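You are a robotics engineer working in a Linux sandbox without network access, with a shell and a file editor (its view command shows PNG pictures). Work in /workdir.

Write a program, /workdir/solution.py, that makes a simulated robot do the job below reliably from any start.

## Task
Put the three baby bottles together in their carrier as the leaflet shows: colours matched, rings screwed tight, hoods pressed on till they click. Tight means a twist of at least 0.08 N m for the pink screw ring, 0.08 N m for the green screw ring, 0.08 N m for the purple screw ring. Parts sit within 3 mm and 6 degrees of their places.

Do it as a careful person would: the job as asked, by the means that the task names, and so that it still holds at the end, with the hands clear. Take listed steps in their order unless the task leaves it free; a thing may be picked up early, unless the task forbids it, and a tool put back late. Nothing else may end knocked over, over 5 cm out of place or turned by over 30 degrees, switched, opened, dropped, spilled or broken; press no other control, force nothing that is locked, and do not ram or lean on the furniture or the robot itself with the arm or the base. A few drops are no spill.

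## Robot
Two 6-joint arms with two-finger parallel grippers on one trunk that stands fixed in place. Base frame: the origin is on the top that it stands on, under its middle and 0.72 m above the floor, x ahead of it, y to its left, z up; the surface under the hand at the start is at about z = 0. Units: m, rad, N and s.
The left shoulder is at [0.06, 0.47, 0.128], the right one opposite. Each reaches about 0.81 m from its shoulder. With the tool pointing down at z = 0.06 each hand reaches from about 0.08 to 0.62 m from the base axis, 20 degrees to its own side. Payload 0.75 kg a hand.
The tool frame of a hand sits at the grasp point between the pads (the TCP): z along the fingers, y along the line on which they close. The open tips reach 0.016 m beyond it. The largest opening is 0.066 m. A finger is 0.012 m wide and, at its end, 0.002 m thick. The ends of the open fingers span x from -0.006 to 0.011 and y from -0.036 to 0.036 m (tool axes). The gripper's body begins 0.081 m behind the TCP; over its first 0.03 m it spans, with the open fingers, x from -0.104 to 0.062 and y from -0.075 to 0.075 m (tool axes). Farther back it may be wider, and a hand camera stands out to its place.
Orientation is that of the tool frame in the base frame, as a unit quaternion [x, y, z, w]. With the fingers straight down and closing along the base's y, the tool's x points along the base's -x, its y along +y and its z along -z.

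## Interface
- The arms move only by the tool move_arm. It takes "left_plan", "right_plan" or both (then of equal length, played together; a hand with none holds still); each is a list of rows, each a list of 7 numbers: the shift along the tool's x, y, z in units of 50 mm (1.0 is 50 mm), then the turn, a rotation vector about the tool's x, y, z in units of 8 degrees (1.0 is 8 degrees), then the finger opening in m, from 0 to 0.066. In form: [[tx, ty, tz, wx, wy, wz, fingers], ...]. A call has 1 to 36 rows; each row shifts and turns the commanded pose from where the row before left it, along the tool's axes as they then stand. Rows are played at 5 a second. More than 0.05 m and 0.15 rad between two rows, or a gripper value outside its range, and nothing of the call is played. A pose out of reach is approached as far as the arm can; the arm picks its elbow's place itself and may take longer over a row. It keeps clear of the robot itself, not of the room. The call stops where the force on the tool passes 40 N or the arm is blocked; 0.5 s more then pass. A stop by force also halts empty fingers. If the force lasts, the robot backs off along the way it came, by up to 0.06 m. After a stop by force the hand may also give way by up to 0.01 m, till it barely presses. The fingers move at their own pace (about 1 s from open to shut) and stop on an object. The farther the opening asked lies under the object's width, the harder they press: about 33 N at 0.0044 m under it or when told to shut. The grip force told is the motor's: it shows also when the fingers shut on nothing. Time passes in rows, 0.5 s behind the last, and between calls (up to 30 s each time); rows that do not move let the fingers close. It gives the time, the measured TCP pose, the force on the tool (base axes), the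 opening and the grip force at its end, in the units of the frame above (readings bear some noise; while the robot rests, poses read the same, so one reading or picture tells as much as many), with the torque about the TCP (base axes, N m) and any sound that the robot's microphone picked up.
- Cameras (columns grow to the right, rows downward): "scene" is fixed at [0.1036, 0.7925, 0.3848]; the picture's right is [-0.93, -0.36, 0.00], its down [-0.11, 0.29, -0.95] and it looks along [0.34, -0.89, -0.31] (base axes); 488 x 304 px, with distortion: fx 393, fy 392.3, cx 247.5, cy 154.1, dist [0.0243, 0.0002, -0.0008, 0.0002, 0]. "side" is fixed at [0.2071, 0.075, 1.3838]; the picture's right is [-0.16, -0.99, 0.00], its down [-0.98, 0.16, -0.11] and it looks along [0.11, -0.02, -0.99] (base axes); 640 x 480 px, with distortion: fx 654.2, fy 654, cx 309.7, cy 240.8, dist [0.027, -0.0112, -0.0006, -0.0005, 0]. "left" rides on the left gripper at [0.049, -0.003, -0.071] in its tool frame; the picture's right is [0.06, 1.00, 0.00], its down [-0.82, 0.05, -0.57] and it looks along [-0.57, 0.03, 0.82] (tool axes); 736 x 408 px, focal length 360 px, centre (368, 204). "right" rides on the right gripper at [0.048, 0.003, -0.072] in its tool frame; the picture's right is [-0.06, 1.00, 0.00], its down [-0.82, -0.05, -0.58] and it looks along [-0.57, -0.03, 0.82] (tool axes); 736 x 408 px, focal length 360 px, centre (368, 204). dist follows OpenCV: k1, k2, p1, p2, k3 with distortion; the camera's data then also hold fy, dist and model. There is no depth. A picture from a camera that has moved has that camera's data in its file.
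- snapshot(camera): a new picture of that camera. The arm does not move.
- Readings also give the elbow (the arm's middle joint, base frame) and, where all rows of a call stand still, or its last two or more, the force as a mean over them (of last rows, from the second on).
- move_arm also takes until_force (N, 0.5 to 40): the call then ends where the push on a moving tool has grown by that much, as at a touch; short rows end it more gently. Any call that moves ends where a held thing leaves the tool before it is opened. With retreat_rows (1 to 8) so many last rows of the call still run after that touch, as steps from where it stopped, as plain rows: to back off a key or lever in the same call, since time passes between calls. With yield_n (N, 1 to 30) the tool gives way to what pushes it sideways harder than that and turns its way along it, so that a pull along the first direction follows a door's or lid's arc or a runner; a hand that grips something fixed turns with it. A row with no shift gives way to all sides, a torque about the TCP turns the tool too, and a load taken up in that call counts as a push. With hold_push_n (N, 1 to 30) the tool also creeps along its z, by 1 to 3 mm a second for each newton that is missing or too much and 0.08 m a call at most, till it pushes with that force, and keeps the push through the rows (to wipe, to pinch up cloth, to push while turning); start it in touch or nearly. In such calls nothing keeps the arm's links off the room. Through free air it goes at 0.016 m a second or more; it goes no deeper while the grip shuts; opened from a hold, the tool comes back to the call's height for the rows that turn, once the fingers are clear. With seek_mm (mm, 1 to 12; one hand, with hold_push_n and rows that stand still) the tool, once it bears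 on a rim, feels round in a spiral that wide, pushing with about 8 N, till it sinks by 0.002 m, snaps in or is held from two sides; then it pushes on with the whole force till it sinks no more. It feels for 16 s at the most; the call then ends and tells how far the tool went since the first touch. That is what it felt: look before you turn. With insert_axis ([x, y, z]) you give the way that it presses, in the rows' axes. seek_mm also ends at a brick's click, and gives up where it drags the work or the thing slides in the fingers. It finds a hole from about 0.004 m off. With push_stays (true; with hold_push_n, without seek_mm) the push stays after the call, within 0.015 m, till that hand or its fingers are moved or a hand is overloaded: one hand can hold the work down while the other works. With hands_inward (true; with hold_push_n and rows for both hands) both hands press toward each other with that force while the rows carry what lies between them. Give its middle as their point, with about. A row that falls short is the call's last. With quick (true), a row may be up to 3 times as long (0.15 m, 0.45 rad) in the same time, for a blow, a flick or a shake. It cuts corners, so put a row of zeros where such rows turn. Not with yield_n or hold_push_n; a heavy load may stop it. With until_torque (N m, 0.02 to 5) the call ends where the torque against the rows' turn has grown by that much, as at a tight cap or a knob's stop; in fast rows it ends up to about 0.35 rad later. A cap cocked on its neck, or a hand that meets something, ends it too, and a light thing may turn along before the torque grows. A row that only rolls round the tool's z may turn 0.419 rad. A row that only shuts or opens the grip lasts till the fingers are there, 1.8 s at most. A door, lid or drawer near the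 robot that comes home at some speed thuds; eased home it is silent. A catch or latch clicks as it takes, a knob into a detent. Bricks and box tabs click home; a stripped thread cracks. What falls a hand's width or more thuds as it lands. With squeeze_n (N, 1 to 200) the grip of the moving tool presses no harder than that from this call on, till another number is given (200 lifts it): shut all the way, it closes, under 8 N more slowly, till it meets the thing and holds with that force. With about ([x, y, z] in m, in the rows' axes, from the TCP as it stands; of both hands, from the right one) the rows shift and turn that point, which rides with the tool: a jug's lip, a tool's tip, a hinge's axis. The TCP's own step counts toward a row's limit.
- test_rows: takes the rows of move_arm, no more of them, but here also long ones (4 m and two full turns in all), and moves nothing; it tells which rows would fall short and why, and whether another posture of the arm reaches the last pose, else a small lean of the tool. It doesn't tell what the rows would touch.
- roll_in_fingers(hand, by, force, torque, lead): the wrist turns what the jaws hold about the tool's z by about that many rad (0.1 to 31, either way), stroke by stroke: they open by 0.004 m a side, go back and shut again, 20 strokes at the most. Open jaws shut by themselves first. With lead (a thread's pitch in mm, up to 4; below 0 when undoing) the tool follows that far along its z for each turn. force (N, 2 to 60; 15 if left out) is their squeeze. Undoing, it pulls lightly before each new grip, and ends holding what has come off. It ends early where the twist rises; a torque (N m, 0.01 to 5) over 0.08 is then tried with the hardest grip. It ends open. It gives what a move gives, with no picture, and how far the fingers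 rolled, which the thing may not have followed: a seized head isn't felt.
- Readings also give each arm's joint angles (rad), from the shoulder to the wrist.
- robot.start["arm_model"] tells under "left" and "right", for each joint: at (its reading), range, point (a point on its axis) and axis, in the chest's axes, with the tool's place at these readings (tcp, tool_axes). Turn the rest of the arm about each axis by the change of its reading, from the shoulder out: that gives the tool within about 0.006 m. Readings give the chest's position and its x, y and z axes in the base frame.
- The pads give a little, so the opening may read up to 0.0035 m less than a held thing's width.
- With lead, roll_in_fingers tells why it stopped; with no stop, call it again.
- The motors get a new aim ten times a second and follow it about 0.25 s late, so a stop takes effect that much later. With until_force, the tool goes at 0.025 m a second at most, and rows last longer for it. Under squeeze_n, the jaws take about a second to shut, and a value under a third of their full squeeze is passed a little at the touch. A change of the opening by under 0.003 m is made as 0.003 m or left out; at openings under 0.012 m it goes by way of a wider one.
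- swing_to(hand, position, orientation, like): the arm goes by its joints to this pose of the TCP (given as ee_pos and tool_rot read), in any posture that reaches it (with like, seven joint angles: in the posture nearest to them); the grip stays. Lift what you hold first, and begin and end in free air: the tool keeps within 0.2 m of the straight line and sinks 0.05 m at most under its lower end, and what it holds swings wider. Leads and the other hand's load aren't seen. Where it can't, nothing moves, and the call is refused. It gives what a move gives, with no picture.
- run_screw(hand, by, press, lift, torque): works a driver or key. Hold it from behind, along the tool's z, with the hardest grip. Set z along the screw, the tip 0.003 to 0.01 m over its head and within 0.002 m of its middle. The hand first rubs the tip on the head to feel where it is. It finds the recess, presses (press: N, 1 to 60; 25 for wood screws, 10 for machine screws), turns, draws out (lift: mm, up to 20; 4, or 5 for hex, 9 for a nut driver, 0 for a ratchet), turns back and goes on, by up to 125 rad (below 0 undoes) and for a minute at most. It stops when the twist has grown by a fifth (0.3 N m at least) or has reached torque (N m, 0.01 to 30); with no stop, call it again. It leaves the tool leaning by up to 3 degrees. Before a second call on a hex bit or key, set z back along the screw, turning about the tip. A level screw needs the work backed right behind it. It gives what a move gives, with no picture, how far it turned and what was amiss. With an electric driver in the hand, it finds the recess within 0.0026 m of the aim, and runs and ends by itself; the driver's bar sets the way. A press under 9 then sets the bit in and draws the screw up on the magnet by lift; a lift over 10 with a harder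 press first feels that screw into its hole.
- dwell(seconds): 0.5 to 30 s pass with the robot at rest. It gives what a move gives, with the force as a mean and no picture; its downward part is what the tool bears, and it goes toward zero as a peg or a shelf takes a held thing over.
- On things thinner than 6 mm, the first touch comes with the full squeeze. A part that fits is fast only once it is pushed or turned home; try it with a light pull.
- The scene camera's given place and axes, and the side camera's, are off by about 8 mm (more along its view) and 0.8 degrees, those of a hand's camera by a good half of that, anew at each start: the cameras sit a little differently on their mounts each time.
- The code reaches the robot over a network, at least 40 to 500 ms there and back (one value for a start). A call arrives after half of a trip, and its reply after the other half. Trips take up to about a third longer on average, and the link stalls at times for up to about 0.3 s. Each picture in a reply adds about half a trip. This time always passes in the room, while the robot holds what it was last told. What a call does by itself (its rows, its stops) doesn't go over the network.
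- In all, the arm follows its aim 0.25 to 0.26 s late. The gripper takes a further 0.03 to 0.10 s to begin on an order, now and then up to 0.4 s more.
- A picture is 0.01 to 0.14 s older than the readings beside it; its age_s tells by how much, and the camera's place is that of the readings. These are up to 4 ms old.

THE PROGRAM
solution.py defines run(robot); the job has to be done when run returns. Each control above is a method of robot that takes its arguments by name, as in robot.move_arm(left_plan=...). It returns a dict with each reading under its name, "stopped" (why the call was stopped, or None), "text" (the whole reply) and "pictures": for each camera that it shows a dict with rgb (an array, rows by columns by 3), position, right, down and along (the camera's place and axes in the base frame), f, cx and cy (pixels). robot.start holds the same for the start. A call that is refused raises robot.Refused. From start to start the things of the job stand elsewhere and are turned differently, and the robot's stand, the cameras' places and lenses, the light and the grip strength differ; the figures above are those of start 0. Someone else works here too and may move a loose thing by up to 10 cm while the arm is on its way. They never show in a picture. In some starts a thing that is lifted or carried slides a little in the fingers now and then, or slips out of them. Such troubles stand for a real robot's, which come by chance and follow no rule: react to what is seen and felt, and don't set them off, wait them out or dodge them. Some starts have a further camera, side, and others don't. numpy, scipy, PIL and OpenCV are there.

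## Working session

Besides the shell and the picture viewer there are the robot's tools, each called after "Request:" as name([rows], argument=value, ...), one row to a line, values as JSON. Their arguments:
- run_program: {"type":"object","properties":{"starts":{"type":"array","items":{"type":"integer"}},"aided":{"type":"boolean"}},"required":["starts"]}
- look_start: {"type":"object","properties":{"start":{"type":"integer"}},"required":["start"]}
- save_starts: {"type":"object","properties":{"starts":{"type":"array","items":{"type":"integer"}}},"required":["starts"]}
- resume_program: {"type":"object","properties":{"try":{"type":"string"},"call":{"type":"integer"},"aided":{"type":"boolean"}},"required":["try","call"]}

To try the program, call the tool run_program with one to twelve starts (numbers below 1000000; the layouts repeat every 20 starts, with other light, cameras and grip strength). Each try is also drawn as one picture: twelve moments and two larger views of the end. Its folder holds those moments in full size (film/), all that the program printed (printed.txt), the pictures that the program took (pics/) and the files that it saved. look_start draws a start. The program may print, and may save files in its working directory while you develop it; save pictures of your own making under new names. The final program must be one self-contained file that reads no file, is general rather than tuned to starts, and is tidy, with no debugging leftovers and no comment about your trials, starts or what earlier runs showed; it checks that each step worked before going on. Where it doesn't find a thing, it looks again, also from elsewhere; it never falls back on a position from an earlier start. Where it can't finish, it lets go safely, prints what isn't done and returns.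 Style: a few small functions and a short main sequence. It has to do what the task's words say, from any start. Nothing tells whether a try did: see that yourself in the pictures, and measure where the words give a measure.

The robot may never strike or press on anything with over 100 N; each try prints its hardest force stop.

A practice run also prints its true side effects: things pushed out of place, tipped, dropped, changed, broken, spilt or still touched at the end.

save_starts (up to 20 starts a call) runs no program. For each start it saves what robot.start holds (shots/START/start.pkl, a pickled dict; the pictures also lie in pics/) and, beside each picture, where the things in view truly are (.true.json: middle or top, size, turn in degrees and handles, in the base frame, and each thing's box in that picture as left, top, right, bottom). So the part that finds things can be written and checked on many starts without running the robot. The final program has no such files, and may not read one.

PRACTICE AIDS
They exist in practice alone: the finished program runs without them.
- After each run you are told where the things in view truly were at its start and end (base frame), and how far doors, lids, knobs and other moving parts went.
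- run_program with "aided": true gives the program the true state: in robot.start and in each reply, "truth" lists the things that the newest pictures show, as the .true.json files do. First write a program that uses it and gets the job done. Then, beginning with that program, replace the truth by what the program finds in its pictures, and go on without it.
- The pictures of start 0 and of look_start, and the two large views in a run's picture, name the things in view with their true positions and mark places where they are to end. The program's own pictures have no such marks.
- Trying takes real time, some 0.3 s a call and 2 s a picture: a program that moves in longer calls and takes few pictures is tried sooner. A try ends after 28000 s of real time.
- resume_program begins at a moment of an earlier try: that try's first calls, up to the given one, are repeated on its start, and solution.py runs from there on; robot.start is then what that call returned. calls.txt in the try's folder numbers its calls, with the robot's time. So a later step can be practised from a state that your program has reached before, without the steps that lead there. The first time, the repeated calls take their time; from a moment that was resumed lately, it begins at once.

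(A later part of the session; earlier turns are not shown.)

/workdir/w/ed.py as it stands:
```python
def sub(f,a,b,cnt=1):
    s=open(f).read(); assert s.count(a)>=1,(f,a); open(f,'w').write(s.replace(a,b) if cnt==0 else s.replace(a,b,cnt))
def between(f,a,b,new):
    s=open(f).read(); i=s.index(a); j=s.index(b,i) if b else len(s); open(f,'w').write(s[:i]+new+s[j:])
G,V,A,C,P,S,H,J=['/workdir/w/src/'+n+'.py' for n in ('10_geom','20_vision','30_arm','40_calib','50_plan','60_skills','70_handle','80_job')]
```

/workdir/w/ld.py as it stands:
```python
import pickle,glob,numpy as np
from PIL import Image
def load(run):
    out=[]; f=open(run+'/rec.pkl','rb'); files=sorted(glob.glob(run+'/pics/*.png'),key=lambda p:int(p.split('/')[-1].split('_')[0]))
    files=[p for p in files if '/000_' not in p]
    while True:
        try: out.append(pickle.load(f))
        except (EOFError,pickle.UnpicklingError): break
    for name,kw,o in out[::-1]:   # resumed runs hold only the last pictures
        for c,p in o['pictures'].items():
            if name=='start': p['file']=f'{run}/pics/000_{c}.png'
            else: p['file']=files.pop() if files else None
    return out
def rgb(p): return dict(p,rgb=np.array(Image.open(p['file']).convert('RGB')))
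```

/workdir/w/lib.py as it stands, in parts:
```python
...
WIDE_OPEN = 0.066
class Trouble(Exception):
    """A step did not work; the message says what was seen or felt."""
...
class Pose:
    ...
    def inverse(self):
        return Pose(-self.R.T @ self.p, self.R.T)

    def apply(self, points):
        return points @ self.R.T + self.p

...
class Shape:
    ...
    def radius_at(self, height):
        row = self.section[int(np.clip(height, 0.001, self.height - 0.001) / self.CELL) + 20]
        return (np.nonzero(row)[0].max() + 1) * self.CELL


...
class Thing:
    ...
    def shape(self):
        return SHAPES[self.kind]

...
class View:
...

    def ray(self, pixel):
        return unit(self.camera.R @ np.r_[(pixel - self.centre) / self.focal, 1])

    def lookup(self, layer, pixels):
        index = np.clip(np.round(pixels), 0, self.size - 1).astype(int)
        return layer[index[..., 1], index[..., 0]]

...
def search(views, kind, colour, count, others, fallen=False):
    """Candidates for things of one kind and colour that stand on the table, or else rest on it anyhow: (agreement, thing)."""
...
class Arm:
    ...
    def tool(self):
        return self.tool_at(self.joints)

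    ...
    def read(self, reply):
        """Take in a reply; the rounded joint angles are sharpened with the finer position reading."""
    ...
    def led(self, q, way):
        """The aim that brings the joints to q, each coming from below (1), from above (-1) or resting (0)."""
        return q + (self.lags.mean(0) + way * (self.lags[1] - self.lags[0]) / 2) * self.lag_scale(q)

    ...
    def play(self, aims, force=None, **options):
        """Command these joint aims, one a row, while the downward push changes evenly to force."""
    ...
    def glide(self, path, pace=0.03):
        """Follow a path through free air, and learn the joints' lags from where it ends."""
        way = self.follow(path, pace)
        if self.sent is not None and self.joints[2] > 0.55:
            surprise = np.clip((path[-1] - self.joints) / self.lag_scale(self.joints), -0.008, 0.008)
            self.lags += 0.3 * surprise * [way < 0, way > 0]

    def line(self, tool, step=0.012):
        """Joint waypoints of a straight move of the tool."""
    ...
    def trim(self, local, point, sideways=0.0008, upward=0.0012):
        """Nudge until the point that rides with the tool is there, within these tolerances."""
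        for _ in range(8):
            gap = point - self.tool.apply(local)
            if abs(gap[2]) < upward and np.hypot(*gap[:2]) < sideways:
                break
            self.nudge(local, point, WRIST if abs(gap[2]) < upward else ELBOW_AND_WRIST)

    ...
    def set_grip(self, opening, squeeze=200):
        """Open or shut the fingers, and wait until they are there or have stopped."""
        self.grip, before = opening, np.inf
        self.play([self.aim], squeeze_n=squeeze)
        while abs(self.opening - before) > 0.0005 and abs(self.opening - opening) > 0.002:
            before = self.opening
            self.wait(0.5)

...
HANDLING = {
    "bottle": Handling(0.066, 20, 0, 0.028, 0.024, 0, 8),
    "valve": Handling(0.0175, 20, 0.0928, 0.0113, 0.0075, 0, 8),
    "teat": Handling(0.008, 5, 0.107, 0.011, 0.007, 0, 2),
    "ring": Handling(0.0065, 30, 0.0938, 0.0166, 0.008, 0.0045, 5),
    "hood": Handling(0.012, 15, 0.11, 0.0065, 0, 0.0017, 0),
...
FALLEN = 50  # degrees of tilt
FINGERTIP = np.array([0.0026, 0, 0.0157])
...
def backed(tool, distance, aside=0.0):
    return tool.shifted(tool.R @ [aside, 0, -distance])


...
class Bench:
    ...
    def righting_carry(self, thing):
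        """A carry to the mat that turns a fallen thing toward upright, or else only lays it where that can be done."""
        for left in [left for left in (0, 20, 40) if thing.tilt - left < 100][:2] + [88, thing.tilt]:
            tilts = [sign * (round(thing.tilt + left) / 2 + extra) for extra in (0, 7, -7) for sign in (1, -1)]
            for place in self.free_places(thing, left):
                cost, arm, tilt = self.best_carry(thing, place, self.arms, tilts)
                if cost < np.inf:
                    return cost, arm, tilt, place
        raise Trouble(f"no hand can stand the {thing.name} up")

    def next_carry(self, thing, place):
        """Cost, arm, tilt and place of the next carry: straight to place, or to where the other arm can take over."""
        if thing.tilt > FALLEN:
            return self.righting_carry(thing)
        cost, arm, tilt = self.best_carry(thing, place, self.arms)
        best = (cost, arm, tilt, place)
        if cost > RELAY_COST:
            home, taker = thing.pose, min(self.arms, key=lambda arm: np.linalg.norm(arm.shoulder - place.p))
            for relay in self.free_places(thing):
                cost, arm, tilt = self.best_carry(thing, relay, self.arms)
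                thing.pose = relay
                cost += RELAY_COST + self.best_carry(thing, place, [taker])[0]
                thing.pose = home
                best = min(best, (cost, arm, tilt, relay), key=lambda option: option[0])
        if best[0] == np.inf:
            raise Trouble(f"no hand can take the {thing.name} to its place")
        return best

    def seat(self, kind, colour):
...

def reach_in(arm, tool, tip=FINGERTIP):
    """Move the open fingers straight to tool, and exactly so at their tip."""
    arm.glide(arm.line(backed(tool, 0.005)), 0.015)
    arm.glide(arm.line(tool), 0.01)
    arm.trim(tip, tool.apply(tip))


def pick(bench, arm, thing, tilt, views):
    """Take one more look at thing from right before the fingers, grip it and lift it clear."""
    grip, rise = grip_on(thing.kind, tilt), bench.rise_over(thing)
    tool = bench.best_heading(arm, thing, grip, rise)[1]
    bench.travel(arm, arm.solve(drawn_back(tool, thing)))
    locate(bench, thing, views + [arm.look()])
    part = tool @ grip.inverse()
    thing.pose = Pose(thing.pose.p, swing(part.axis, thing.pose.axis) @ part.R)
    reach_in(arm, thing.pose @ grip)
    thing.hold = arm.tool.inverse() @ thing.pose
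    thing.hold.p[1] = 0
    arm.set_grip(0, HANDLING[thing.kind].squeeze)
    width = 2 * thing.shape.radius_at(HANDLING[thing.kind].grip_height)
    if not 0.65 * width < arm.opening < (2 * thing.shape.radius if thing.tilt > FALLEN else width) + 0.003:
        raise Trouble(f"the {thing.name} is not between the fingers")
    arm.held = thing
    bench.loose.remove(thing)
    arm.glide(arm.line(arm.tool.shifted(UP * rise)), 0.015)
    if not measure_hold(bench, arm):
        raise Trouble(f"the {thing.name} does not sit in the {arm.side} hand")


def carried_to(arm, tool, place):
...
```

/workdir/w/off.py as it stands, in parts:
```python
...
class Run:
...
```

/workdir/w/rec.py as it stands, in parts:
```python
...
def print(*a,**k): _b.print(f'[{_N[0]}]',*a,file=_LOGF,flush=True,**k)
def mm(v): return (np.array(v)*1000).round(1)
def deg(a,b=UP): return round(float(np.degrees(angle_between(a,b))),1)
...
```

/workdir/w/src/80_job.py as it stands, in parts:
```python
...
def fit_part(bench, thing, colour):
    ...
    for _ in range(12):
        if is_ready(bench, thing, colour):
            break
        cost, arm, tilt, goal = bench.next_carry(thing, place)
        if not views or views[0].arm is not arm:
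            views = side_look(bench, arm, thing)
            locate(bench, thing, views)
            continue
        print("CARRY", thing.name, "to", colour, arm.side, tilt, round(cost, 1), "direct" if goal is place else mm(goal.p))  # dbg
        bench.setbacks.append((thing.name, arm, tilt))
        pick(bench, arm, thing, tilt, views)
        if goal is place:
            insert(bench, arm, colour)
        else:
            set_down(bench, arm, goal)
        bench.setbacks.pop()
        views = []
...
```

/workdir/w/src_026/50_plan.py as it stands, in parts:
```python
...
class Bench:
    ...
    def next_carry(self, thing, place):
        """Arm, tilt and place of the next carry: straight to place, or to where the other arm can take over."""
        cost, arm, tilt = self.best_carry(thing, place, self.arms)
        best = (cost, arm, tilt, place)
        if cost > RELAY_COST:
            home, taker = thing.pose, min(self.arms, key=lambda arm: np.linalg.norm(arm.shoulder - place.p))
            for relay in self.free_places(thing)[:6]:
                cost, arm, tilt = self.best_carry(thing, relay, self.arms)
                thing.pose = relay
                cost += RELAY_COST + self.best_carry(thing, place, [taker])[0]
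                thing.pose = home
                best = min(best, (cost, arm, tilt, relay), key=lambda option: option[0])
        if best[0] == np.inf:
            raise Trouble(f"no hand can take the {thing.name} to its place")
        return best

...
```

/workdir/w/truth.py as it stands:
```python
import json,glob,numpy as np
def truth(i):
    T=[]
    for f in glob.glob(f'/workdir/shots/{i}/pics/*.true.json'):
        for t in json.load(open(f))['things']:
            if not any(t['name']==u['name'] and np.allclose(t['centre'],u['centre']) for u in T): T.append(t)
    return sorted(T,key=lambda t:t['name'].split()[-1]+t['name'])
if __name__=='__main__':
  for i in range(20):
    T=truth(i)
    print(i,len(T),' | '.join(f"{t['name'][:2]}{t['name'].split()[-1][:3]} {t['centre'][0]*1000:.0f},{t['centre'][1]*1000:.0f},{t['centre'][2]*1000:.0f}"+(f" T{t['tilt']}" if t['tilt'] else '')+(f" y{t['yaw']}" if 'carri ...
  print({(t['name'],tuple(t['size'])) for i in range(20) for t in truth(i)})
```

Request:
run_program(starts=[20,21,24,25,26,27])

```text
start 20: the program ran to its end; ended at 1607 s after 1074 calls; force stops 0; side effects: none; picture: runs/034_start20/film.png
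truly, at the start (base frame, m): pink baby bottle middle [0.378, 0.329, 0.06], turned 96.0 degrees; air valve middle [0.29, 0.102, 0.021], turned -95.0 degrees; rubber teat middle [0.188, -0.073, 0.025], turned 162.0 degrees; green baby bottle middle [0.508, 0.31, 0.06], turned -66.0 degrees; air valve middle [0.134, 0.166, 0.013], turned -31.0 degrees; rubber teat middle [0.175, 0.008, 0.021], turned -76.0 degrees; purple baby bottle middle [0.381, 0.196, 0.06], turned 102.0 degrees; air valve middle [0.22, 0.273, 0.021], turned -133.0 degrees; rubber teat middle [0.221, 0.103, 0.029], turned 169.0 degrees; pink screw ring middle [0.5, -0.215, 0.02], turned -94.0 degrees; pink bottle hood middle [0.479, -0.33, 0.031], turned -77.0 degrees; green screw ring middle [0.4, -0.215, 0.02], turned -92.0 degrees; green bottle hood middle [0.389, -0.331, 0.031], turned -48.0 degrees; purple screw ring middle [0.298, -0.266, 0.02], turned -25.0 degrees; purple bottle hood middle [0.188, -0.183, 0.028], turned -33.0 degrees; bottle carrier middle [0.385, -0.01, 0.026], turned -90.0 degrees
truly, at the end (base frame, m): pink baby bottle middle [0.385, 0.078, 0.068], turned -57.0 degrees; air valve middle [0.384, -0.099, 0.122], turned 175.0 degrees; rubber teat middle [0.385, 0.078, 0.144], turned 30.0 degrees; green baby bottle middle [0.385, -0.012, 0.068], turned -156.0 degrees; air valve middle [0.385, -0.012, 0.122], turned -61.0 degrees; rubber teat middle [0.384, -0.099, 0.144], turned 133.0 degrees; purple baby bottle middle [0.384, -0.099, 0.068], turned -34.0 degrees; air valve middle [0.385, 0.077, 0.122], turned 106.0 degrees; rubber teat middle [0.385, -0.011, 0.144], turned 109.0 degrees; pink screw ring middle [0.385, 0.078, 0.121], turned 53.0 degrees; pink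 bottle hood middle [0.385, 0.078, 0.149], turned 11.0 degrees; green screw ring middle [0.385, -0.012, 0.121], turned -2.0 degrees; green bottle hood middle [0.385, -0.012, 0.149], turned -17.0 degrees; purple screw ring middle [0.384, -0.099, 0.121], turned 50.0 degrees; purple bottle hood middle [0.384, -0.099, 0.149], turned -80.0 degrees; purple towel middle [0.309, 0.54, 0.013], its own corners [[0.376, 0.369, 0.007], [0.442, 0.632, 0.003], [0.211, 0.708, 0.005], [0.175, 0.452, 0.003]], 53% lying open

start 21: the program ran to its end; ended at 1951 s after 1101 calls; force stops 0; side effects: none; picture: runs/034_start21/film.png
truly, at the start (base frame, m): pink baby bottle middle [0.419, 0.314, 0.06], turned 18.0 degrees; air valve middle [0.211, 0.217, 0.021], turned -112.0 degrees; rubber teat middle [0.207, -0.044, 0.029], turned -92.0 degrees; green baby bottle middle [0.506, 0.243, 0.06], turned -103.0 degrees; air valve middle [0.249, 0.053, 0.021], turned -74.0 degrees; rubber teat middle [0.158, 0.131, 0.021], turned -23.0 degrees; purple baby bottle middle [0.333, 0.202, 0.06], turned 41.0 degrees; air valve middle [0.295, -0.087, 0.021], turned 43.0 degrees; rubber teat middle [0.218, -0.119, 0.029], turned -154.0 degrees; pink screw ring middle [0.479, -0.234, 0.02], turned -171.0 degrees; pink bottle hood middle [0.528, -0.335, 0.031], turned 30.0 degrees; green screw ring middle [0.4, -0.215, 0.02], turned -92.0 degrees; green bottle hood middle [0.4, -0.305, 0.031], turned -84.0 degrees; purple screw ring middle [0.196, -0.289, 0.017], turned -169.0 degrees; purple bottle hood middle [0.286, -0.284, 0.031], turned 83.0 degrees; bottle carrier middle [0.385, -0.01, 0.026], turned -90.0 degrees
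truly, at the end (base frame, m): pink baby bottle middle [0.384, 0.077, 0.068], turned -145.0 degrees; air valve middle [0.383, 0.077, 0.122], turned 128.0 degrees; rubber teat middle [0.384, -0.012, 0.144], turned -171.0 degrees; green baby bottle middle [0.384, -0.011, 0.068], turned 156.0 degrees; air valve middle [0.384, -0.099, 0.122], turned 126.0 degrees; rubber teat middle [0.383, 0.077, 0.144], turned -127.0 degrees; purple baby bottle middle [0.384, -0.099, 0.068], turned -112.0 degrees; air valve middle [0.384, -0.011, 0.122], turned 114.0 degrees; rubber teat middle [0.384, -0.1, 0.144], turned 54.0 degrees; pink screw ring middle [0.384, 0.077, 0.121], turned -50.0 degrees; pink bottle hood middle [0.384, 0.077, 0.149], turned 44.0 degrees; green screw ring middle [0.384, -0.011, 0.121], turned -3.0 degrees; green bottle hood middle [0.384, -0.011, 0.149], turned -54.0 degrees; purple screw ring middle [0.384, -0.099, 0.121], turned -78.0 degrees; purple bottle hood middle [0.384, -0.099, 0.149], turned 83.0 degrees; purple towel middle [0.309, 0.54, 0.013], its own corners [[0.376, 0.369, 0.007], [0.442, 0.632, 0.003], [0.211, 0.708, 0.005], [0.175, 0.452, 0.003]], 53% lying open

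start 24: the program ran to its end; ended at 1659 s after 984 calls; force stops 0; side effects: none; picture: runs/034_start24/film.png
truly, at the start (base frame, m): pink baby bottle middle [0.52, 0.295, 0.06], turned -95.0 degrees; air valve middle [0.219, 0.109, 0.021], turned 128.0 degrees; rubber teat middle [0.283, -0.042, 0.029], turned -32.0 degrees; green baby bottle middle [0.437, 0.315, 0.06], turned -155.0 degrees; air valve middle [0.29, 0.061, 0.021], turned 143.0 degrees; rubber teat middle [0.195, -0.079, 0.026], turned -61.0 degrees; purple baby bottle middle [0.452, 0.204, 0.06], turned 169.0 degrees; air valve middle [0.197, 0.186, 0.018], turned 137.0 degrees; rubber teat middle [0.192, 0.001, 0.025], turned -117.0 degrees; pink screw ring middle [0.537, -0.276, 0.02], turned -164.0 degrees; pink bottle hood middle [0.549, -0.345, 0.031], turned 180.0 degrees; green screw ring middle [0.464, -0.237, 0.02], turned -89.0 degrees; green bottle hood middle [0.422, -0.302, 0.031], turned -170.0 degrees; purple screw ring middle [0.272, -0.207, 0.02], turned 36.0 degrees; purple bottle hood middle [0.268, -0.289, 0.031], turned -23.0 degrees; bottle carrier middle [0.385, -0.01, 0.026], turned -90.0 degrees
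truly, at the end (base frame, m): pink baby bottle middle [0.384, 0.079, 0.068], turned 87.0 degrees; air valve middle [0.383, 0.078, 0.122], turned 4.0 degrees; rubber teat middle [0.384, 0.079, 0.144], turned 29.0 degrees; green baby bottle middle [0.384, -0.01, 0.068], turned 120.0 degrees; air valve middle [0.384, -0.097, 0.122], turned -154.0 degrees; rubber teat middle [0.384, -0.01, 0.144], turned 162.0 degrees; purple baby bottle middle [0.384, -0.097, 0.068], turned 3.0 degrees; air valve middle [0.384, -0.01, 0.122], turned 162.0 degrees; rubber teat middle [0.385, -0.097, 0.144], turned 159.0 degrees; pink screw ring middle [0.384, 0.079, 0.121], turned -147.0 degrees; pink bottle hood middle [0.384, 0.079, 0.149], turned 120.0 degrees; green screw ring middle [0.385, -0.01, 0.121], turned 50.0 degrees; green bottle hood middle [0.385, -0.01, 0.149], turned -144.0 degrees; purple screw ring middle [0.384, -0.097, 0.121], turned 84.0 degrees; purple bottle hood middle [0.384, -0.097, 0.149], turned -25.0 degrees; purple towel middle [0.309, 0.54, 0.013], its own corners [[0.376, 0.369, 0.007], [0.442, 0.633, 0.003], [0.211, 0.708, 0.005], [0.175, 0.452, 0.003]], 53% lying open

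start 25: the program ran to its end; ended at 1510 s after 1025 calls; force stops 0; side effects: none; picture: runs/034_start25/film.png
truly, at the start (base frame, m): pink baby bottle middle [0.482, 0.323, 0.06], turned 169.0 degrees; air valve middle [0.225, 0.169, 0.021], turned 125.0 degrees; rubber teat middle [0.166, 0.08, 0.021], turned -152.0 degrees; green baby bottle middle [0.508, 0.192, 0.06], turned 71.0 degrees; air valve middle [0.281, 0.078, 0.021], turned -6.0 degrees; rubber teat middle [0.252, -0.04, 0.029], turned -169.0 degrees; purple baby bottle middle [0.393, 0.271, 0.06], turned 71.0 degrees; air valve middle [0.212, -0.11, 0.021], turned -168.0 degrees; rubber teat middle [0.293, -0.122, 0.029], turned 59.0 degrees; pink screw ring middle [0.5, -0.215, 0.02], turned -94.0 degrees; pink bottle hood middle [0.5, -0.305, 0.031], turned -87.0 degrees; green screw ring middle [0.426, -0.255, 0.02], turned 17.0 degrees; green bottle hood middle [0.419, -0.331, 0.031], turned -97.0 degrees; purple screw ring middle [0.214, -0.335, 0.02], turned -97.0 degrees; purple bottle hood middle [0.214, -0.253, 0.031], turned -17.0 degrees; bottle carrier middle [0.385, -0.01, 0.026], turned -90.0 degrees
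truly, at the end (base frame, m): pink baby bottle middle [0.384, 0.079, 0.068], turned 51.0 degrees; air valve middle [0.384, 0.079, 0.122], turned 53.0 degrees; rubber teat middle [0.384, -0.098, 0.144], turned 70.0 degrees; green baby bottle middle [0.384, -0.011, 0.068], turned -16.0 degrees; air valve middle [0.384, -0.099, 0.122], turned 78.0 degrees; rubber teat middle [0.384, 0.079, 0.144], turned 147.0 degrees; purple baby bottle middle [0.384, -0.099, 0.068], turned -108.0 degrees; air valve middle [0.385, -0.011, 0.122], turned 145.0 degrees; rubber teat middle [0.384, -0.01, 0.144], turned 121.0 degrees; pink screw ring middle [0.384, 0.079, 0.121], turned 43.0 degrees; pink bottle hood middle [0.384, 0.079, 0.149], turned 17.0 degrees; green screw ring middle [0.384, -0.011, 0.121], turned 81.0 degrees; green bottle hood middle [0.384, -0.011, 0.149], turned -68.0 degrees; purple screw ring middle [0.384, -0.099, 0.121], turned -54.0 degrees; purple bottle hood middle [0.384, -0.099, 0.149], turned -30.0 degrees; purple towel middle [0.309, 0.54, 0.013], its own corners [[0.376, 0.369, 0.007], [0.442, 0.633, 0.003], [0.211, 0.708, 0.005], [0.175, 0.452, 0.003]], 53% lying open

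start 26: the program ran to its end; ended at 1715 s after 1048 calls; force stops 0; side effects: none; picture: runs/034_start26/film.png
truly, at the start (base frame, m): pink baby bottle middle [0.43, 0.301, 0.06], turned 25.0 degrees; air valve middle [0.213, 0.284, 0.021], turned 95.0 degrees; rubber teat middle [0.283, 0.125, 0.029], turned 69.0 degrees; green baby bottle middle [0.5, 0.2, 0.06], turned -96.0 degrees; air valve middle [0.193, 0.178, 0.017], turned -60.0 degrees; rubber teat middle [0.125, -0.031, 0.021], turned 101.0 degrees; purple baby bottle middle [0.323, 0.325, 0.06], turned 70.0 degrees; air valve middle [0.198, 0.011, 0.018], turned 141.0 degrees; rubber teat middle [0.286, 0.002, 0.029], turned 92.0 degrees; pink screw ring middle [0.515, -0.22, 0.02], turned -50.0 degrees; pink bottle hood middle [0.43, -0.338, 0.031], turned -37.0 degrees; green screw ring middle [0.434, -0.234, 0.02], turned 102.0 degrees; green bottle hood middle [0.322, -0.342, 0.031], turned 155.0 degrees; purple screw ring middle [0.303, -0.252, 0.02], turned -89.0 degrees; purple bottle hood middle [0.225, -0.337, 0.031], turned -173.0 degrees; bottle carrier middle [0.385, -0.01, 0.026], turned -90.0 degrees
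truly, at the end (base frame, m): pink baby bottle middle [0.384, 0.078, 0.068], turned -124.0 degrees; air valve middle [0.384, 0.078, 0.122], turned -10.0 degrees; rubber teat middle [0.383, 0.077, 0.144], turned 115.0 degrees; green baby bottle middle [0.384, -0.011, 0.068], turned 163.0 degrees; air valve middle [0.384, -0.011, 0.122], turned -63.0 degrees; rubber teat middle [0.384, -0.1, 0.144], turned -39.0 degrees; purple baby bottle middle [0.384, -0.099, 0.068], turned -148.0 degrees; air valve middle [0.385, -0.099, 0.122], turned 5.0 degrees; rubber teat middle [0.384, -0.01, 0.144], turned 170.0 degrees; pink screw ring middle [0.384, 0.078, 0.121], turned 26.0 degrees; pink bottle hood middle [0.384, 0.078, 0.149], turned 40.0 degrees; green screw ring middle [0.384, -0.011, 0.121], turned -153.0 degrees; green bottle hood middle [0.384, -0.011, 0.149], turned -174.0 degrees; purple screw ring middle [0.384, -0.099, 0.121], turned -64.0 degrees; purple bottle hood middle [0.384, -0.099, 0.149], turned -172.0 degrees; purple towel middle [0.309, 0.54, 0.013], its own corners [[0.376, 0.369, 0.007], [0.442, 0.632, 0.003], [0.211, 0.708, 0.005], [0.175, 0.452, 0.003]], 53% lying open

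start 27: the program ran to its end; ended at 1644 s after 1015 calls; force stops 0; side effects: none; picture: runs/034_start27/film.png
truly, at the start (base frame, m): pink baby bottle middle [0.326, 0.229, 0.06], turned 8.0 degrees; air valve middle [0.243, 0.275, 0.021], turned 87.0 degrees; rubber teat middle [0.225, 0.143, 0.029], turned 100.0 degrees; green baby bottle middle [0.5, 0.2, 0.06], turned -96.0 degrees; air valve middle [0.192, -0.101, 0.017], turned 79.0 degrees; rubber teat middle [0.234, 0.065, 0.029], turned -166.0 degrees; purple baby bottle middle [0.504, 0.3, 0.06], turned -9.0 degrees; air valve middle [0.195, 0.208, 0.017], turned 18.0 degrees; rubber teat middle [0.223, 0.006, 0.029], turned 178.0 degrees; pink screw ring middle [0.468, -0.214, 0.02], turned 135.0 degrees; pink bottle hood middle [0.446, -0.326, 0.031], turned -24.0 degrees; green screw ring middle [0.389, -0.231, 0.02], turned 86.0 degrees; green bottle hood middle [0.332, -0.316, 0.031], turned -72.0 degrees; purple screw ring middle [0.3, -0.215, 0.02], turned -89.0 degrees; purple bottle hood middle [0.227, -0.211, 0.031], turned -98.0 degrees; bottle carrier middle [0.385, -0.01, 0.026], turned -90.0 degrees
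truly, at the end (base frame, m): pink baby bottle middle [0.383, 0.078, 0.068], turned -114.0 degrees; air valve middle [0.383, 0.077, 0.122], turned -35.0 degrees; rubber teat middle [0.384, 0.078, 0.144], turned 8.0 degrees; green baby bottle middle [0.384, -0.011, 0.068], turned -175.0 degrees; air valve middle [0.385, -0.099, 0.122], turned -68.0 degrees; rubber teat middle [0.385, -0.099, 0.144], turned 48.0 degrees; purple baby bottle middle [0.385, -0.099, 0.068], turned -126.0 degrees; air valve middle [0.385, -0.011, 0.122], turned 15.0 degrees; rubber teat middle [0.385, -0.01, 0.144], turned 142.0 degrees; pink screw ring middle [0.383, 0.078, 0.121], turned -76.0 degrees; pink bottle hood middle [0.383, 0.078, 0.149], turned 83.0 degrees; green screw ring middle [0.384, -0.011, 0.121], turned -128.0 degrees; green bottle hood middle [0.384, -0.011, 0.149], turned -45.0 degrees; purple screw ring middle [0.385, -0.099, 0.121], turned 48.0 degrees; purple bottle hood middle [0.385, -0.099, 0.149], turned -110.0 degrees; purple towel middle [0.309, 0.54, 0.013], its own corners [[0.376, 0.369, 0.007], [0.442, 0.633, 0.003], [0.211, 0.708, 0.005], [0.175, 0.452, 0.003]], 53% lying open
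```

```bash
cd /workdir; cp -r w/src w/src_034; for k in 20 21 24 25 26 27; do echo "== $k"; grep 'Trying\|Giving\|Traceback\|Not done\|All three\|missing .(\|While\|stray\|thud\|crack\|out of reach' runs/034_start$k/log.txt | cut -c1-170; done; cat > w/sc.py <<'EOF'
import re,glob,sys
for f in sorted(glob.glob(f'/workdir/runs/{sys.argv[1]}*/log.txt')):
    cur=None; out=[]
    for l in open(f):
        if 'SCREW' in l:
            cur=dict(h=' '.join(l.split()[2:]),z=[],t=[],zz=[]); out.append(cur)
        m=re.search(r'turn (\d+) \[([^\]]*)\] (\S+)',l)
        if m: cur['zz'].append(float(m[2].split()[2])); cur['t'].append(float(m[3])); cur['F']=m[1]
        if 'stroke' in l: cur['z'].append(min(cur['zz'])); cur['zz']=[]; cur['deg']=l.split()[2]
    for c in out: print(f.split('/')[3][4:],c['h'],c.get('deg'),c.get('F'),'minz',[round(z) for z in c['z']],'last',c['t'][-6:])
EOF
python3 w/sc.py 034
```

```text
== 20
[317] Trying again, as the blue valve is not between the fingers.
[1074] All three bottles are together.
== 21
[131] Trying again, as the left arm was stopped: stopped in row 5 (left hand): the held thing left the tool; the commanded pose is now the measured one.
[328] Trying again, as the blue valve is not between the fingers.
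[1101] All three bottles are together.
== 24
[984] All three bottles are together.
== 25
[688] Trying again, as the pink ring is not where it was.
[1025] All three bottles are together.
== 26
[1048] All three bottles are together.
== 27
[405] Trying again, as the amber teat is not where it was.
[1015] All three bottles are together.
start20 right 0.0 19 810 20 minz [-4, -2, -9] last [0.01, 0.01, 0.04, 0.19, 0.17, 0.18]
start20 right 6.0 7 630 16 minz [-3, -9, -7, -9, -2, -3, -6] last [-0.01, 0.04, 0.07, 0.19, 0.23, 0.21]
start20 left 0.0 19 810 20 minz [-4, -4, -8] last [0.03, -0.05, 0.11, 0.13, 0.17, 0.2]
start21 right 0.0 19 810 20 minz [-1, -3, 1] last [0.01, 0.01, 0.07, 0.15, 0.21, 0.2]
start21 right 6.0 7 630 20 minz [-3, -3, -3, -3, -4, -4, -8] last [-0.0, 0.06, 0.09, 0.18, 0.16, 0.21]
start21 left 0.0 19 810 20 minz [-2, -4, -3] last [0.09, 0.04, 0.14, 0.18, 0.12, 0.25]
start24 right 0.0 19 810 20 minz [-4, -6, -3] last [0.02, 0.03, 0.08, 0.14, 0.16, 0.15]
start24 right 6.0 7 630 20 minz [-1, -5, -3, -3, -3, -2, -7] last [-0.02, 0.02, 0.09, 0.2, 0.16, 0.16]
start24 left 0.0 19 810 20 minz [-4, -3, -4] last [0.02, 0.01, 0.11, 0.22, 0.17, 0.17]
start25 right 0.0 19 810 20 minz [-3, -4, -7] last [0.05, 0.03, 0.06, 0.12, 0.27, 0.19]
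start25 right 6.0 7 630 20 minz [2, -2, -3, -3, -3, -2, -8] last [0.08, 0.04, 0.12, 0.23, 0.13, 0.12]
start25 left 0.0 19 810 20 minz [-5, -5, -10] last [0.02, 0.01, 0.02, 0.08, 0.21, 0.17]
start26 right 0.0 19 810 16 minz [-4, -9, -1] last [-0.01, 0.09, 0.12, 0.1, 0.12, 0.19]
start26 right 6.0 7 630 20 minz [-2, -4, -4, -5, -4, -4, -5] last [0.01, 0.06, 0.1, 0.24, 0.33, 0.17]
start26 left 0.0 19 810 20 minz [-4, -5, -7] last [0.0, 0.01, 0.06, 0.16, 0.14, 0.17]
start27 right 0.0 19 810 20 minz [-2, -5, -7] last [0.03, 0.02, 0.07, 0.15, 0.14, 0.22]
start27 right 6.0 7 630 20 minz [-2, -3, -8, -6, -3, -4, -4] last [0.01, -0.0, 0.1, 0.27, 0.18, 0.12]
start27 left 0.0 19 810 20 minz [-2, -6, -8] last [0.04, 0.01, 0.07, 0.13, 0.18, 0.18]
```

```bash
cd /workdir; for a in "20 300 318" "21 310 329" "25 680 720" "27 398 450"; do set -- $a; echo "=== $1"; awk -F'[][]' -v a=$2 -v b=$3 '$2>=a && $2<=b' runs/034_start$1/log.txt | grep -v 'peck\|on stack\|SEAT\|missing' | grep -v 'found .*\(hood\|green\|purple\)' | sed 's/  */ /g' | cut -c1-125; done; cd w; cat > tr.py <<'EOF'
from off import *
r=Run(sys.argv[1]); np.set_printoptions(precision=1,suppress=True,linewidth=200)
for c in range(int(sys.argv[2]),int(sys.argv[3])+1):
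    n,kw,o=r.R[c]
    side='left' if 'left_plan' in kw or kw.get('hand')=='left' else 'right' if 'right_plan' in kw or kw.get('hand')=='right' else None
    if side:
        a=r.arms[side=='right']; a.read(o); print(c,n,side,len(kw.get(side+'_plan',[])),(a.joints*1000).round(),a.opening,a.tool.apply(FINGERTIP)*1000,o[side+'_contact_force'])
EOF
python3 tr.py 034_start20 308 317; python3 tr.py 034_start21 319 328
```

```text
=== 20
[305] locate blue valve 0.91 [386.9 -13.8 108.6] moved [ 0.5 -1.5 -0.2] 0.2
[309] locate blue valve 0.87 [292.1 100.6 8.7] moved [0.2 0.2 0.1] 0.2
[309] CARRY blue valve to purple right -16 1.8 direct
[312] locate blue valve 0.9 [292.1 100.6 8.7] moved [-0. 0.1 -0. ] 0.3
[315] at grip [-0.5 0.6 0.8] 0.2
[317] gripped 37.1 19.6
[317] Trying again, as the blue valve is not between the fingers.
=== 21
[311] hold blue valve 0.88 12.9 [-0.5 -0. -0.1] 1.2
[317] locate blue valve 0.89 [383.5 80.4 108.9] moved [ 0.7 -0.3 0.1] 0.4
[321] locate blue valve 0.87 [246.7 55.6 9.9] moved [-0.3 -0.3 0. ] 0.3
[321] CARRY blue valve to purple right 0 0.1 direct
[324] locate blue valve 0.89 [246.3 55.1 10.4] moved [-0.4 -0.5 0.5] 0.4
[326] at grip [-0.2 -0.2 -0.1] 0.1
[328] gripped 36.7 17.5
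[328] Trying again, as the blue valve is not between the fingers.
=== 25
[682] locate green ring 0.91 [380.9 -5.1 109.3] moved [-0.2 -0.3 -0.5] 0.1
[685] locate pink ring 0.94 [ 498. -207.6 7.8] moved [-0. 0.1 -0.3] 0.1
[685] CARRY pink ring to pink right 0 2.8 [241.3 20. 8. ]
[688] locate pink ring 0.47 [ 498. -207.5 7.7] moved [ 0. 0.1 -0.1] 0.1
[688] Trying again, as the pink ring is not where it was.
=== 27
[401] locate amber teat 0.96 [380.5 80.4 123.1] moved [-2. 1.1 0.1] 0.4
[405] locate amber teat 0 [220.6 5.7 7.5] moved [0. 0. 0.] 0.4
[405] Trying again, as the amber teat is not where it was.
[446] found pink ring 0.89 [ 466.8 -212.5 20.2] 0.3 False
[446] found amber teat 0.85 [245. -50.2 28.3] 0.2 False
[449] locate amber teat 0.89 [244.6 -50.9 9. ] moved [-0.4 -0.7 1.2] 0.3
[449] CARRY amber teat to green left 12 0.5 direct
308 move_arm right 29 [1201.  662. 1065.  -45. 1113.  -28.] 0.0661 [285.9  68.2  76.3] [-4.5, -15.0, -0.9]
310 swing_to right 0 [1201.  662. 1065.  -47. 1115.  -30.] 0.0661 [285.9  67.9  76.3] [1.4, 6.5, 0.5]
311 move_arm right 23 [ 1302.   941.   647.  -283.  1380. -2112.] 0.0661 [288.   98.6  48.1] [0.0, 3.1, 2.0]
313 move_arm right 3 [ 1300.   965.   661.  -283.  1350. -2115.] 0.0661 [288.9  99.6  29.7] [-3.7, -10.7, 1.1]
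314 move_arm right 2 [ 1295.   973.   660.  -279.  1342. -2117.] 0.0661 [291.3  99.8  25.5] [-4.6, -14.4, 0.7]
315 move_arm right 2 [ 1296.   975.   656.  -284.  1343. -2119.] 0.0661 [292.  100.   25.2] [3.8, 13.7, 0.1]
316 move_arm right 1 [ 1295.   972.   681.  -286.  1323. -2117.] 0.0371 [292.3  98.8  19.9] [6.4, 23.4, 0.4]
319 swing_to right 0 [   5. -530. 1872.  -37. 1767.  -24.] 0.0658 [ 255.1 -469.4  272.5] [-2.4, 0.1, -4.7]
320 move_arm right 25 [1242.  435. 1457.  -58.  946.  -12.] 0.0658 [240.2  22.   76.9] [-4.0, -10.0, -0.2]
322 swing_to right 0 [1242.  435. 1457.  -58.  945.  -12.] 0.0658 [240.2  22.3  77. ] [-0.9, 0.1, 0.4]
323 move_arm right 6 [1248.  818.  852.  -51. 1444.  -91.] 0.0658 [247.1  55.4  48.6] [-5.9, -16.0, -1.7]
325 move_arm right 3 [1248.  834.  877.  -51. 1409.  -91.] 0.0658 [246.9  55.4  32.3] [0.1, 1.7, 3.2]
326 move_arm right 2 [1248.  837.  887.  -51. 1397.  -91.] 0.0658 [246.7  55.3  28. ] [0.9, 2.0, 2.5]
327 move_arm right 1 [1248.  842.  890.  -51. 1396.  -91.] 0.0367 [246.4  54.   23.9] [1.0, 4.1, 2.1]
```

```bash
cd /workdir; grep 'found pink ring' runs/034_start25/log.txt; grep -c 'CARRY' runs/034_start2*/log.txt; grep -h 'SEAT.*hood' runs/034_start2*/log.txt | awk '{gsub(/[][]/," "); if ($6<10) print $6,$7,$8}' | tr '\n' ';'; echo; cd w; python3 - <<'EOF'
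from ed import *
sub(A,'''        """Open or shut the fingers, and wait until they are there or have stopped."""
        self.grip, before = opening, np.inf
        self.play([self.aim], squeeze_n=squeeze)''','''        """Open or shut the fingers with the joints at rest, and wait until they are there or have stopped."""
        self.grip, before = opening, np.inf
        self.play([self.led(self.joints, 0)], squeeze_n=squeeze)''')
between(H,'    reach_in(arm, thing.pose @ grip)','    arm.held = thing','''    width = 2 * thing.shape.radius_at(HANDLING[thing.kind].grip_height)
    widest = 2 * thing.shape.radius if thing.tilt > FALLEN else width
    reach_in(arm, thing.pose @ grip, min(widest + 0.018, WIDE_OPEN))
    thing.hold = arm.tool.inverse() @ thing.pose
    thing.hold.p[1] = 0
    arm.set_grip(0, HANDLING[thing.kind].squeeze)
    print("  gripped", mm(arm.opening), arm.reply[f"{arm.side}_grip_force"])  # dbg
    if not 0.65 * width < arm.opening < widest + 0.003:
        raise Trouble(f"the {thing.name} is not between the fingers")
''')
between(H,'def reach_in(','def pick(','''def reach_in(arm, tool, opening):
    """Move the fingers, this far open, straight to tool, and exactly so at their tip."""
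    arm.grip = opening
    arm.glide(arm.line(backed(tool, 0.005)), 0.015)
    arm.glide(arm.line(tool), 0.01)
    arm.trim(FINGERTIP, tool.apply(FINGERTIP))
    print("  at grip", mm(tool.inverse().apply(arm.tool.apply(FINGERTIP)) - FINGERTIP), deg(tool.axis, arm.tool.axis), mm(arm.opening))  # dbg


''')
between(V,'    def ray(self','    def lookup','')
EOF
grep -n 'next_carry\|righting_carry' src/*.py
```

```text
[84] found pink ring 0.92 [ 498.1 -207.7   19.4] 0.4 False
[729] found pink ring 0.91 [ 506.4 -156.8   18.9] 0.2 False
runs/034_start20/log.txt:19
runs/034_start21/log.txt:20
runs/034_start24/log.txt:18
runs/034_start25/log.txt:19
runs/034_start26/log.txt:18
runs/034_start27/log.txt:18
1.6 1.8 1.0;0.9 0.8 2.5;2.4 1.5 2.9;2.1 0.6 1.4;1.4 1.9 1.2;1.8 0.8 0.9;0.6 2.1 2.0;0.6 0.9 2.1;1.2 2. 1.0;1.3 0.7 1.1;0.8 2.1 1.3;1.4 0.6 0.6;1.8 1.7 2.5;2.2 0.3 3.5;1.1 2.1 0.9;0.7 1.1 1.1;0.7 2. 0.7;0.7 1. 2.1;0.4 0.5 2.3;0.7 -0.6 1.4;1.1 2.1 0.3;0.8 1.2 0.4;0.6 2.3 1.3;0.5 0.7 1.2;1.1 1.2 2.2;1. -0.1 2.4;1.3 2.1 0.7;1. 1.1 0.4;0.9 1.9 0.7;1.2 0.9 1.2;1.3 0.7 2.4;0.7 -0.5 0.9;1. 1.8 0.8;1.1 0.5 1.0;1.5 2. 0.7;1.6 0.9 0.8;
src/50_plan.py:205:    def righting_carry(self, thing):
src/50_plan.py:215:    def next_carry(self, thing, place):
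src/50_plan.py:218:            return self.righting_carry(thing)
src/80_job.py:18:        cost, arm, tilt, goal = bench.next_carry(thing, place)
```

```bash
cd /workdir/w; python3 - <<'EOF'
from ed import *
sub(P,'''                if cost < np.inf:
                    return cost, arm, tilt, place''','''                if cost < np.inf:
                    return arm, tilt, place''')
sub(P,'"""Cost, arm, tilt and place of the next carry','"""Arm, tilt and place of the next carry')
sub(P,'''            raise Trouble(f"no hand can take the {thing.name} to its place")
        return best
''','''            raise Trouble(f"no hand can take the {thing.name} to its place")
        return best[1:]
''')
sub(J,'cost, arm, tilt, goal = bench.next_carry','arm, tilt, goal = bench.next_carry')
sub(J,'arm.side, tilt, round(cost, 1), ','arm.side, tilt, ')
EOF
awk 'length>128 && !/# dbg$/ {print FILENAME":"FNR": "$0}' src/*.py | cut -c5-
```

```text
10_geom.py:107:                 walls += [(*(self.profile[i] + edge[i] * (k + 0.5) / n), *normal[i], side) for k in range(n) for side in (1, -1)]
10_geom.py:148:         corner = self.profile[np.argmax(np.stack([np.linalg.norm(level, axis=-1), directions[..., 2]], -1) @ self.profile.T, -1)]
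10_geom.py:165:     "valve": Shape([(0, 0), (14.1, 0), (15.9, 2), (15.9, 11.3), (19.1, 11.3), (19.2, 14.4), (7, 14.4), (7, 24), (6, 25.4), (0, 25.4)],
10_geom.py:167:     "teat": Shape([(0, 0), (18.9, 0), (19.2, 3.4), (14.35, 3.4), (14.35, 13.8), (12.5, 19.5), (8.65, 24), (5.2, 29.2), (6, 36.6),
10_geom.py:169:     "ring": Shape([(21, 0), (24.4, 0), (24.9, 15.8), (20.7, 17), (20.8, 22.7), (15, 22.7), (15, 18), (21, 18), (21, 0.1)], (4, 5), 0.0015),
20_vision.py:5: FINGER_OUTLINE = np.array([[17.3, 22.3, -30], [8.18, 2.19, 15.8], [6.61, 0.06, 15.8], [-1.41, -0.05, 15.6], [-19.8, 5.12, -35]]) / 1000
20_vision.py:39:             root = np.array([[-0.028, side * (self.opening / 2 + 0.007), -0.06], [0.02, side * 0.2, -0.06], [0.021, side * 0.2, -0.03]])
20_vision.py:183:             points, _, normals, *options = edge_options(view, thing, round(size), [*others, *(t for t in things if t is not thing)])
20_vision.py:279:     tints = [view.lookup(view.tint(thing.colour), pixel) for view in views for pixel in view.project(axis) if view.lookup(view.free, pixel)]
30_arm.py:70:         wrist_angles = np.arctan2(rest[1, 0], -rest[2, 0]), np.arccos(np.clip(rest[0, 0], -1, 1)), np.arctan2(rest[0, 1], rest[0, 2])
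30_arm.py:183:         path = list(itertools.takewhile(lambda q: q is not None, (self.solve(self.tool.shifted(offset * k / 5)) for k in range(6))))
30_arm.py:188:         """Move a point that rides with the tool by some millimetres with these joints alone, while friction holds the others."""
40_calib.py:76:             view.camera = view.camera.twisted(robust_step(errors, jacobian, scale, first.twist_to(view.camera), CALIBRATION_SPREAD[11:]))
50_plan.py:46:     return np.array([(shape.radius * np.cos(a), shape.radius * np.sin(a), h) for a in angles for h in np.linspace(0, shape.height, 3)])
50_plan.py:105:         gaps += [cylinder_gap(points - arm.shoulder * [1, 1, 0], *size) for arm in self.arms for size in ((0.11, 0.03), (0.08, 0.18))]
50_plan.py:125:         """Joint waypoints to goal: straight if there is room, else with the shoulder raised and by a detour as far as needed."""
50_plan.py:138:                 best = (spare, [q for q, lift in zip(corners[1:3], (first, last)) if lift or waist or elbow for _ in range(2)] + [goal])
50_plan.py:170:         return 100 * max(0.02 - gap, 0) + 100 * max(0.01 - over_floor, 0) + 3 * stretch + 0.15 * abs(joints[0][5]) + 0.3 * abs(joints[0][3])
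50_plan.py:199:         spots = [np.array([self.carrier[0] - ahead, y, MAT_TOP]) for ahead in (0.09, 0.115, 0.14) for y in np.arange(-0.12, 0.121, 0.02)]
50_plan.py:200:         room = [min(np.linalg.norm((spot - other.middle)[:2]) - other.shape.radius for other in self.others(thing)) for spot in spots]
50_plan.py:203:         return [thing.shape.resting(spot, tilt, heading) for spot in roomy for heading in ((90, 270, 135, 225) if tilt else (0,))]
70_handle.py:87:     beside = sorted((above.shifted(above.R[:, 1] * side) for side in (0.05, -0.05)), key=lambda pose: np.linalg.norm(pose.p - arm.tool.p))
70_handle.py:204:             if all(bench.grip_cost(arm, ring, tool, 0) < np.inf and arm.solve(drawn_back(tool, teat)) is not None for tool in tools):
70_handle.py:271:     options = [(*bench.best_heading(arm, hood, grip_at(hood.shape.height, tilt), 0), arm, tilt) for arm in bench.arms for tilt in TILTS[:5]]
```

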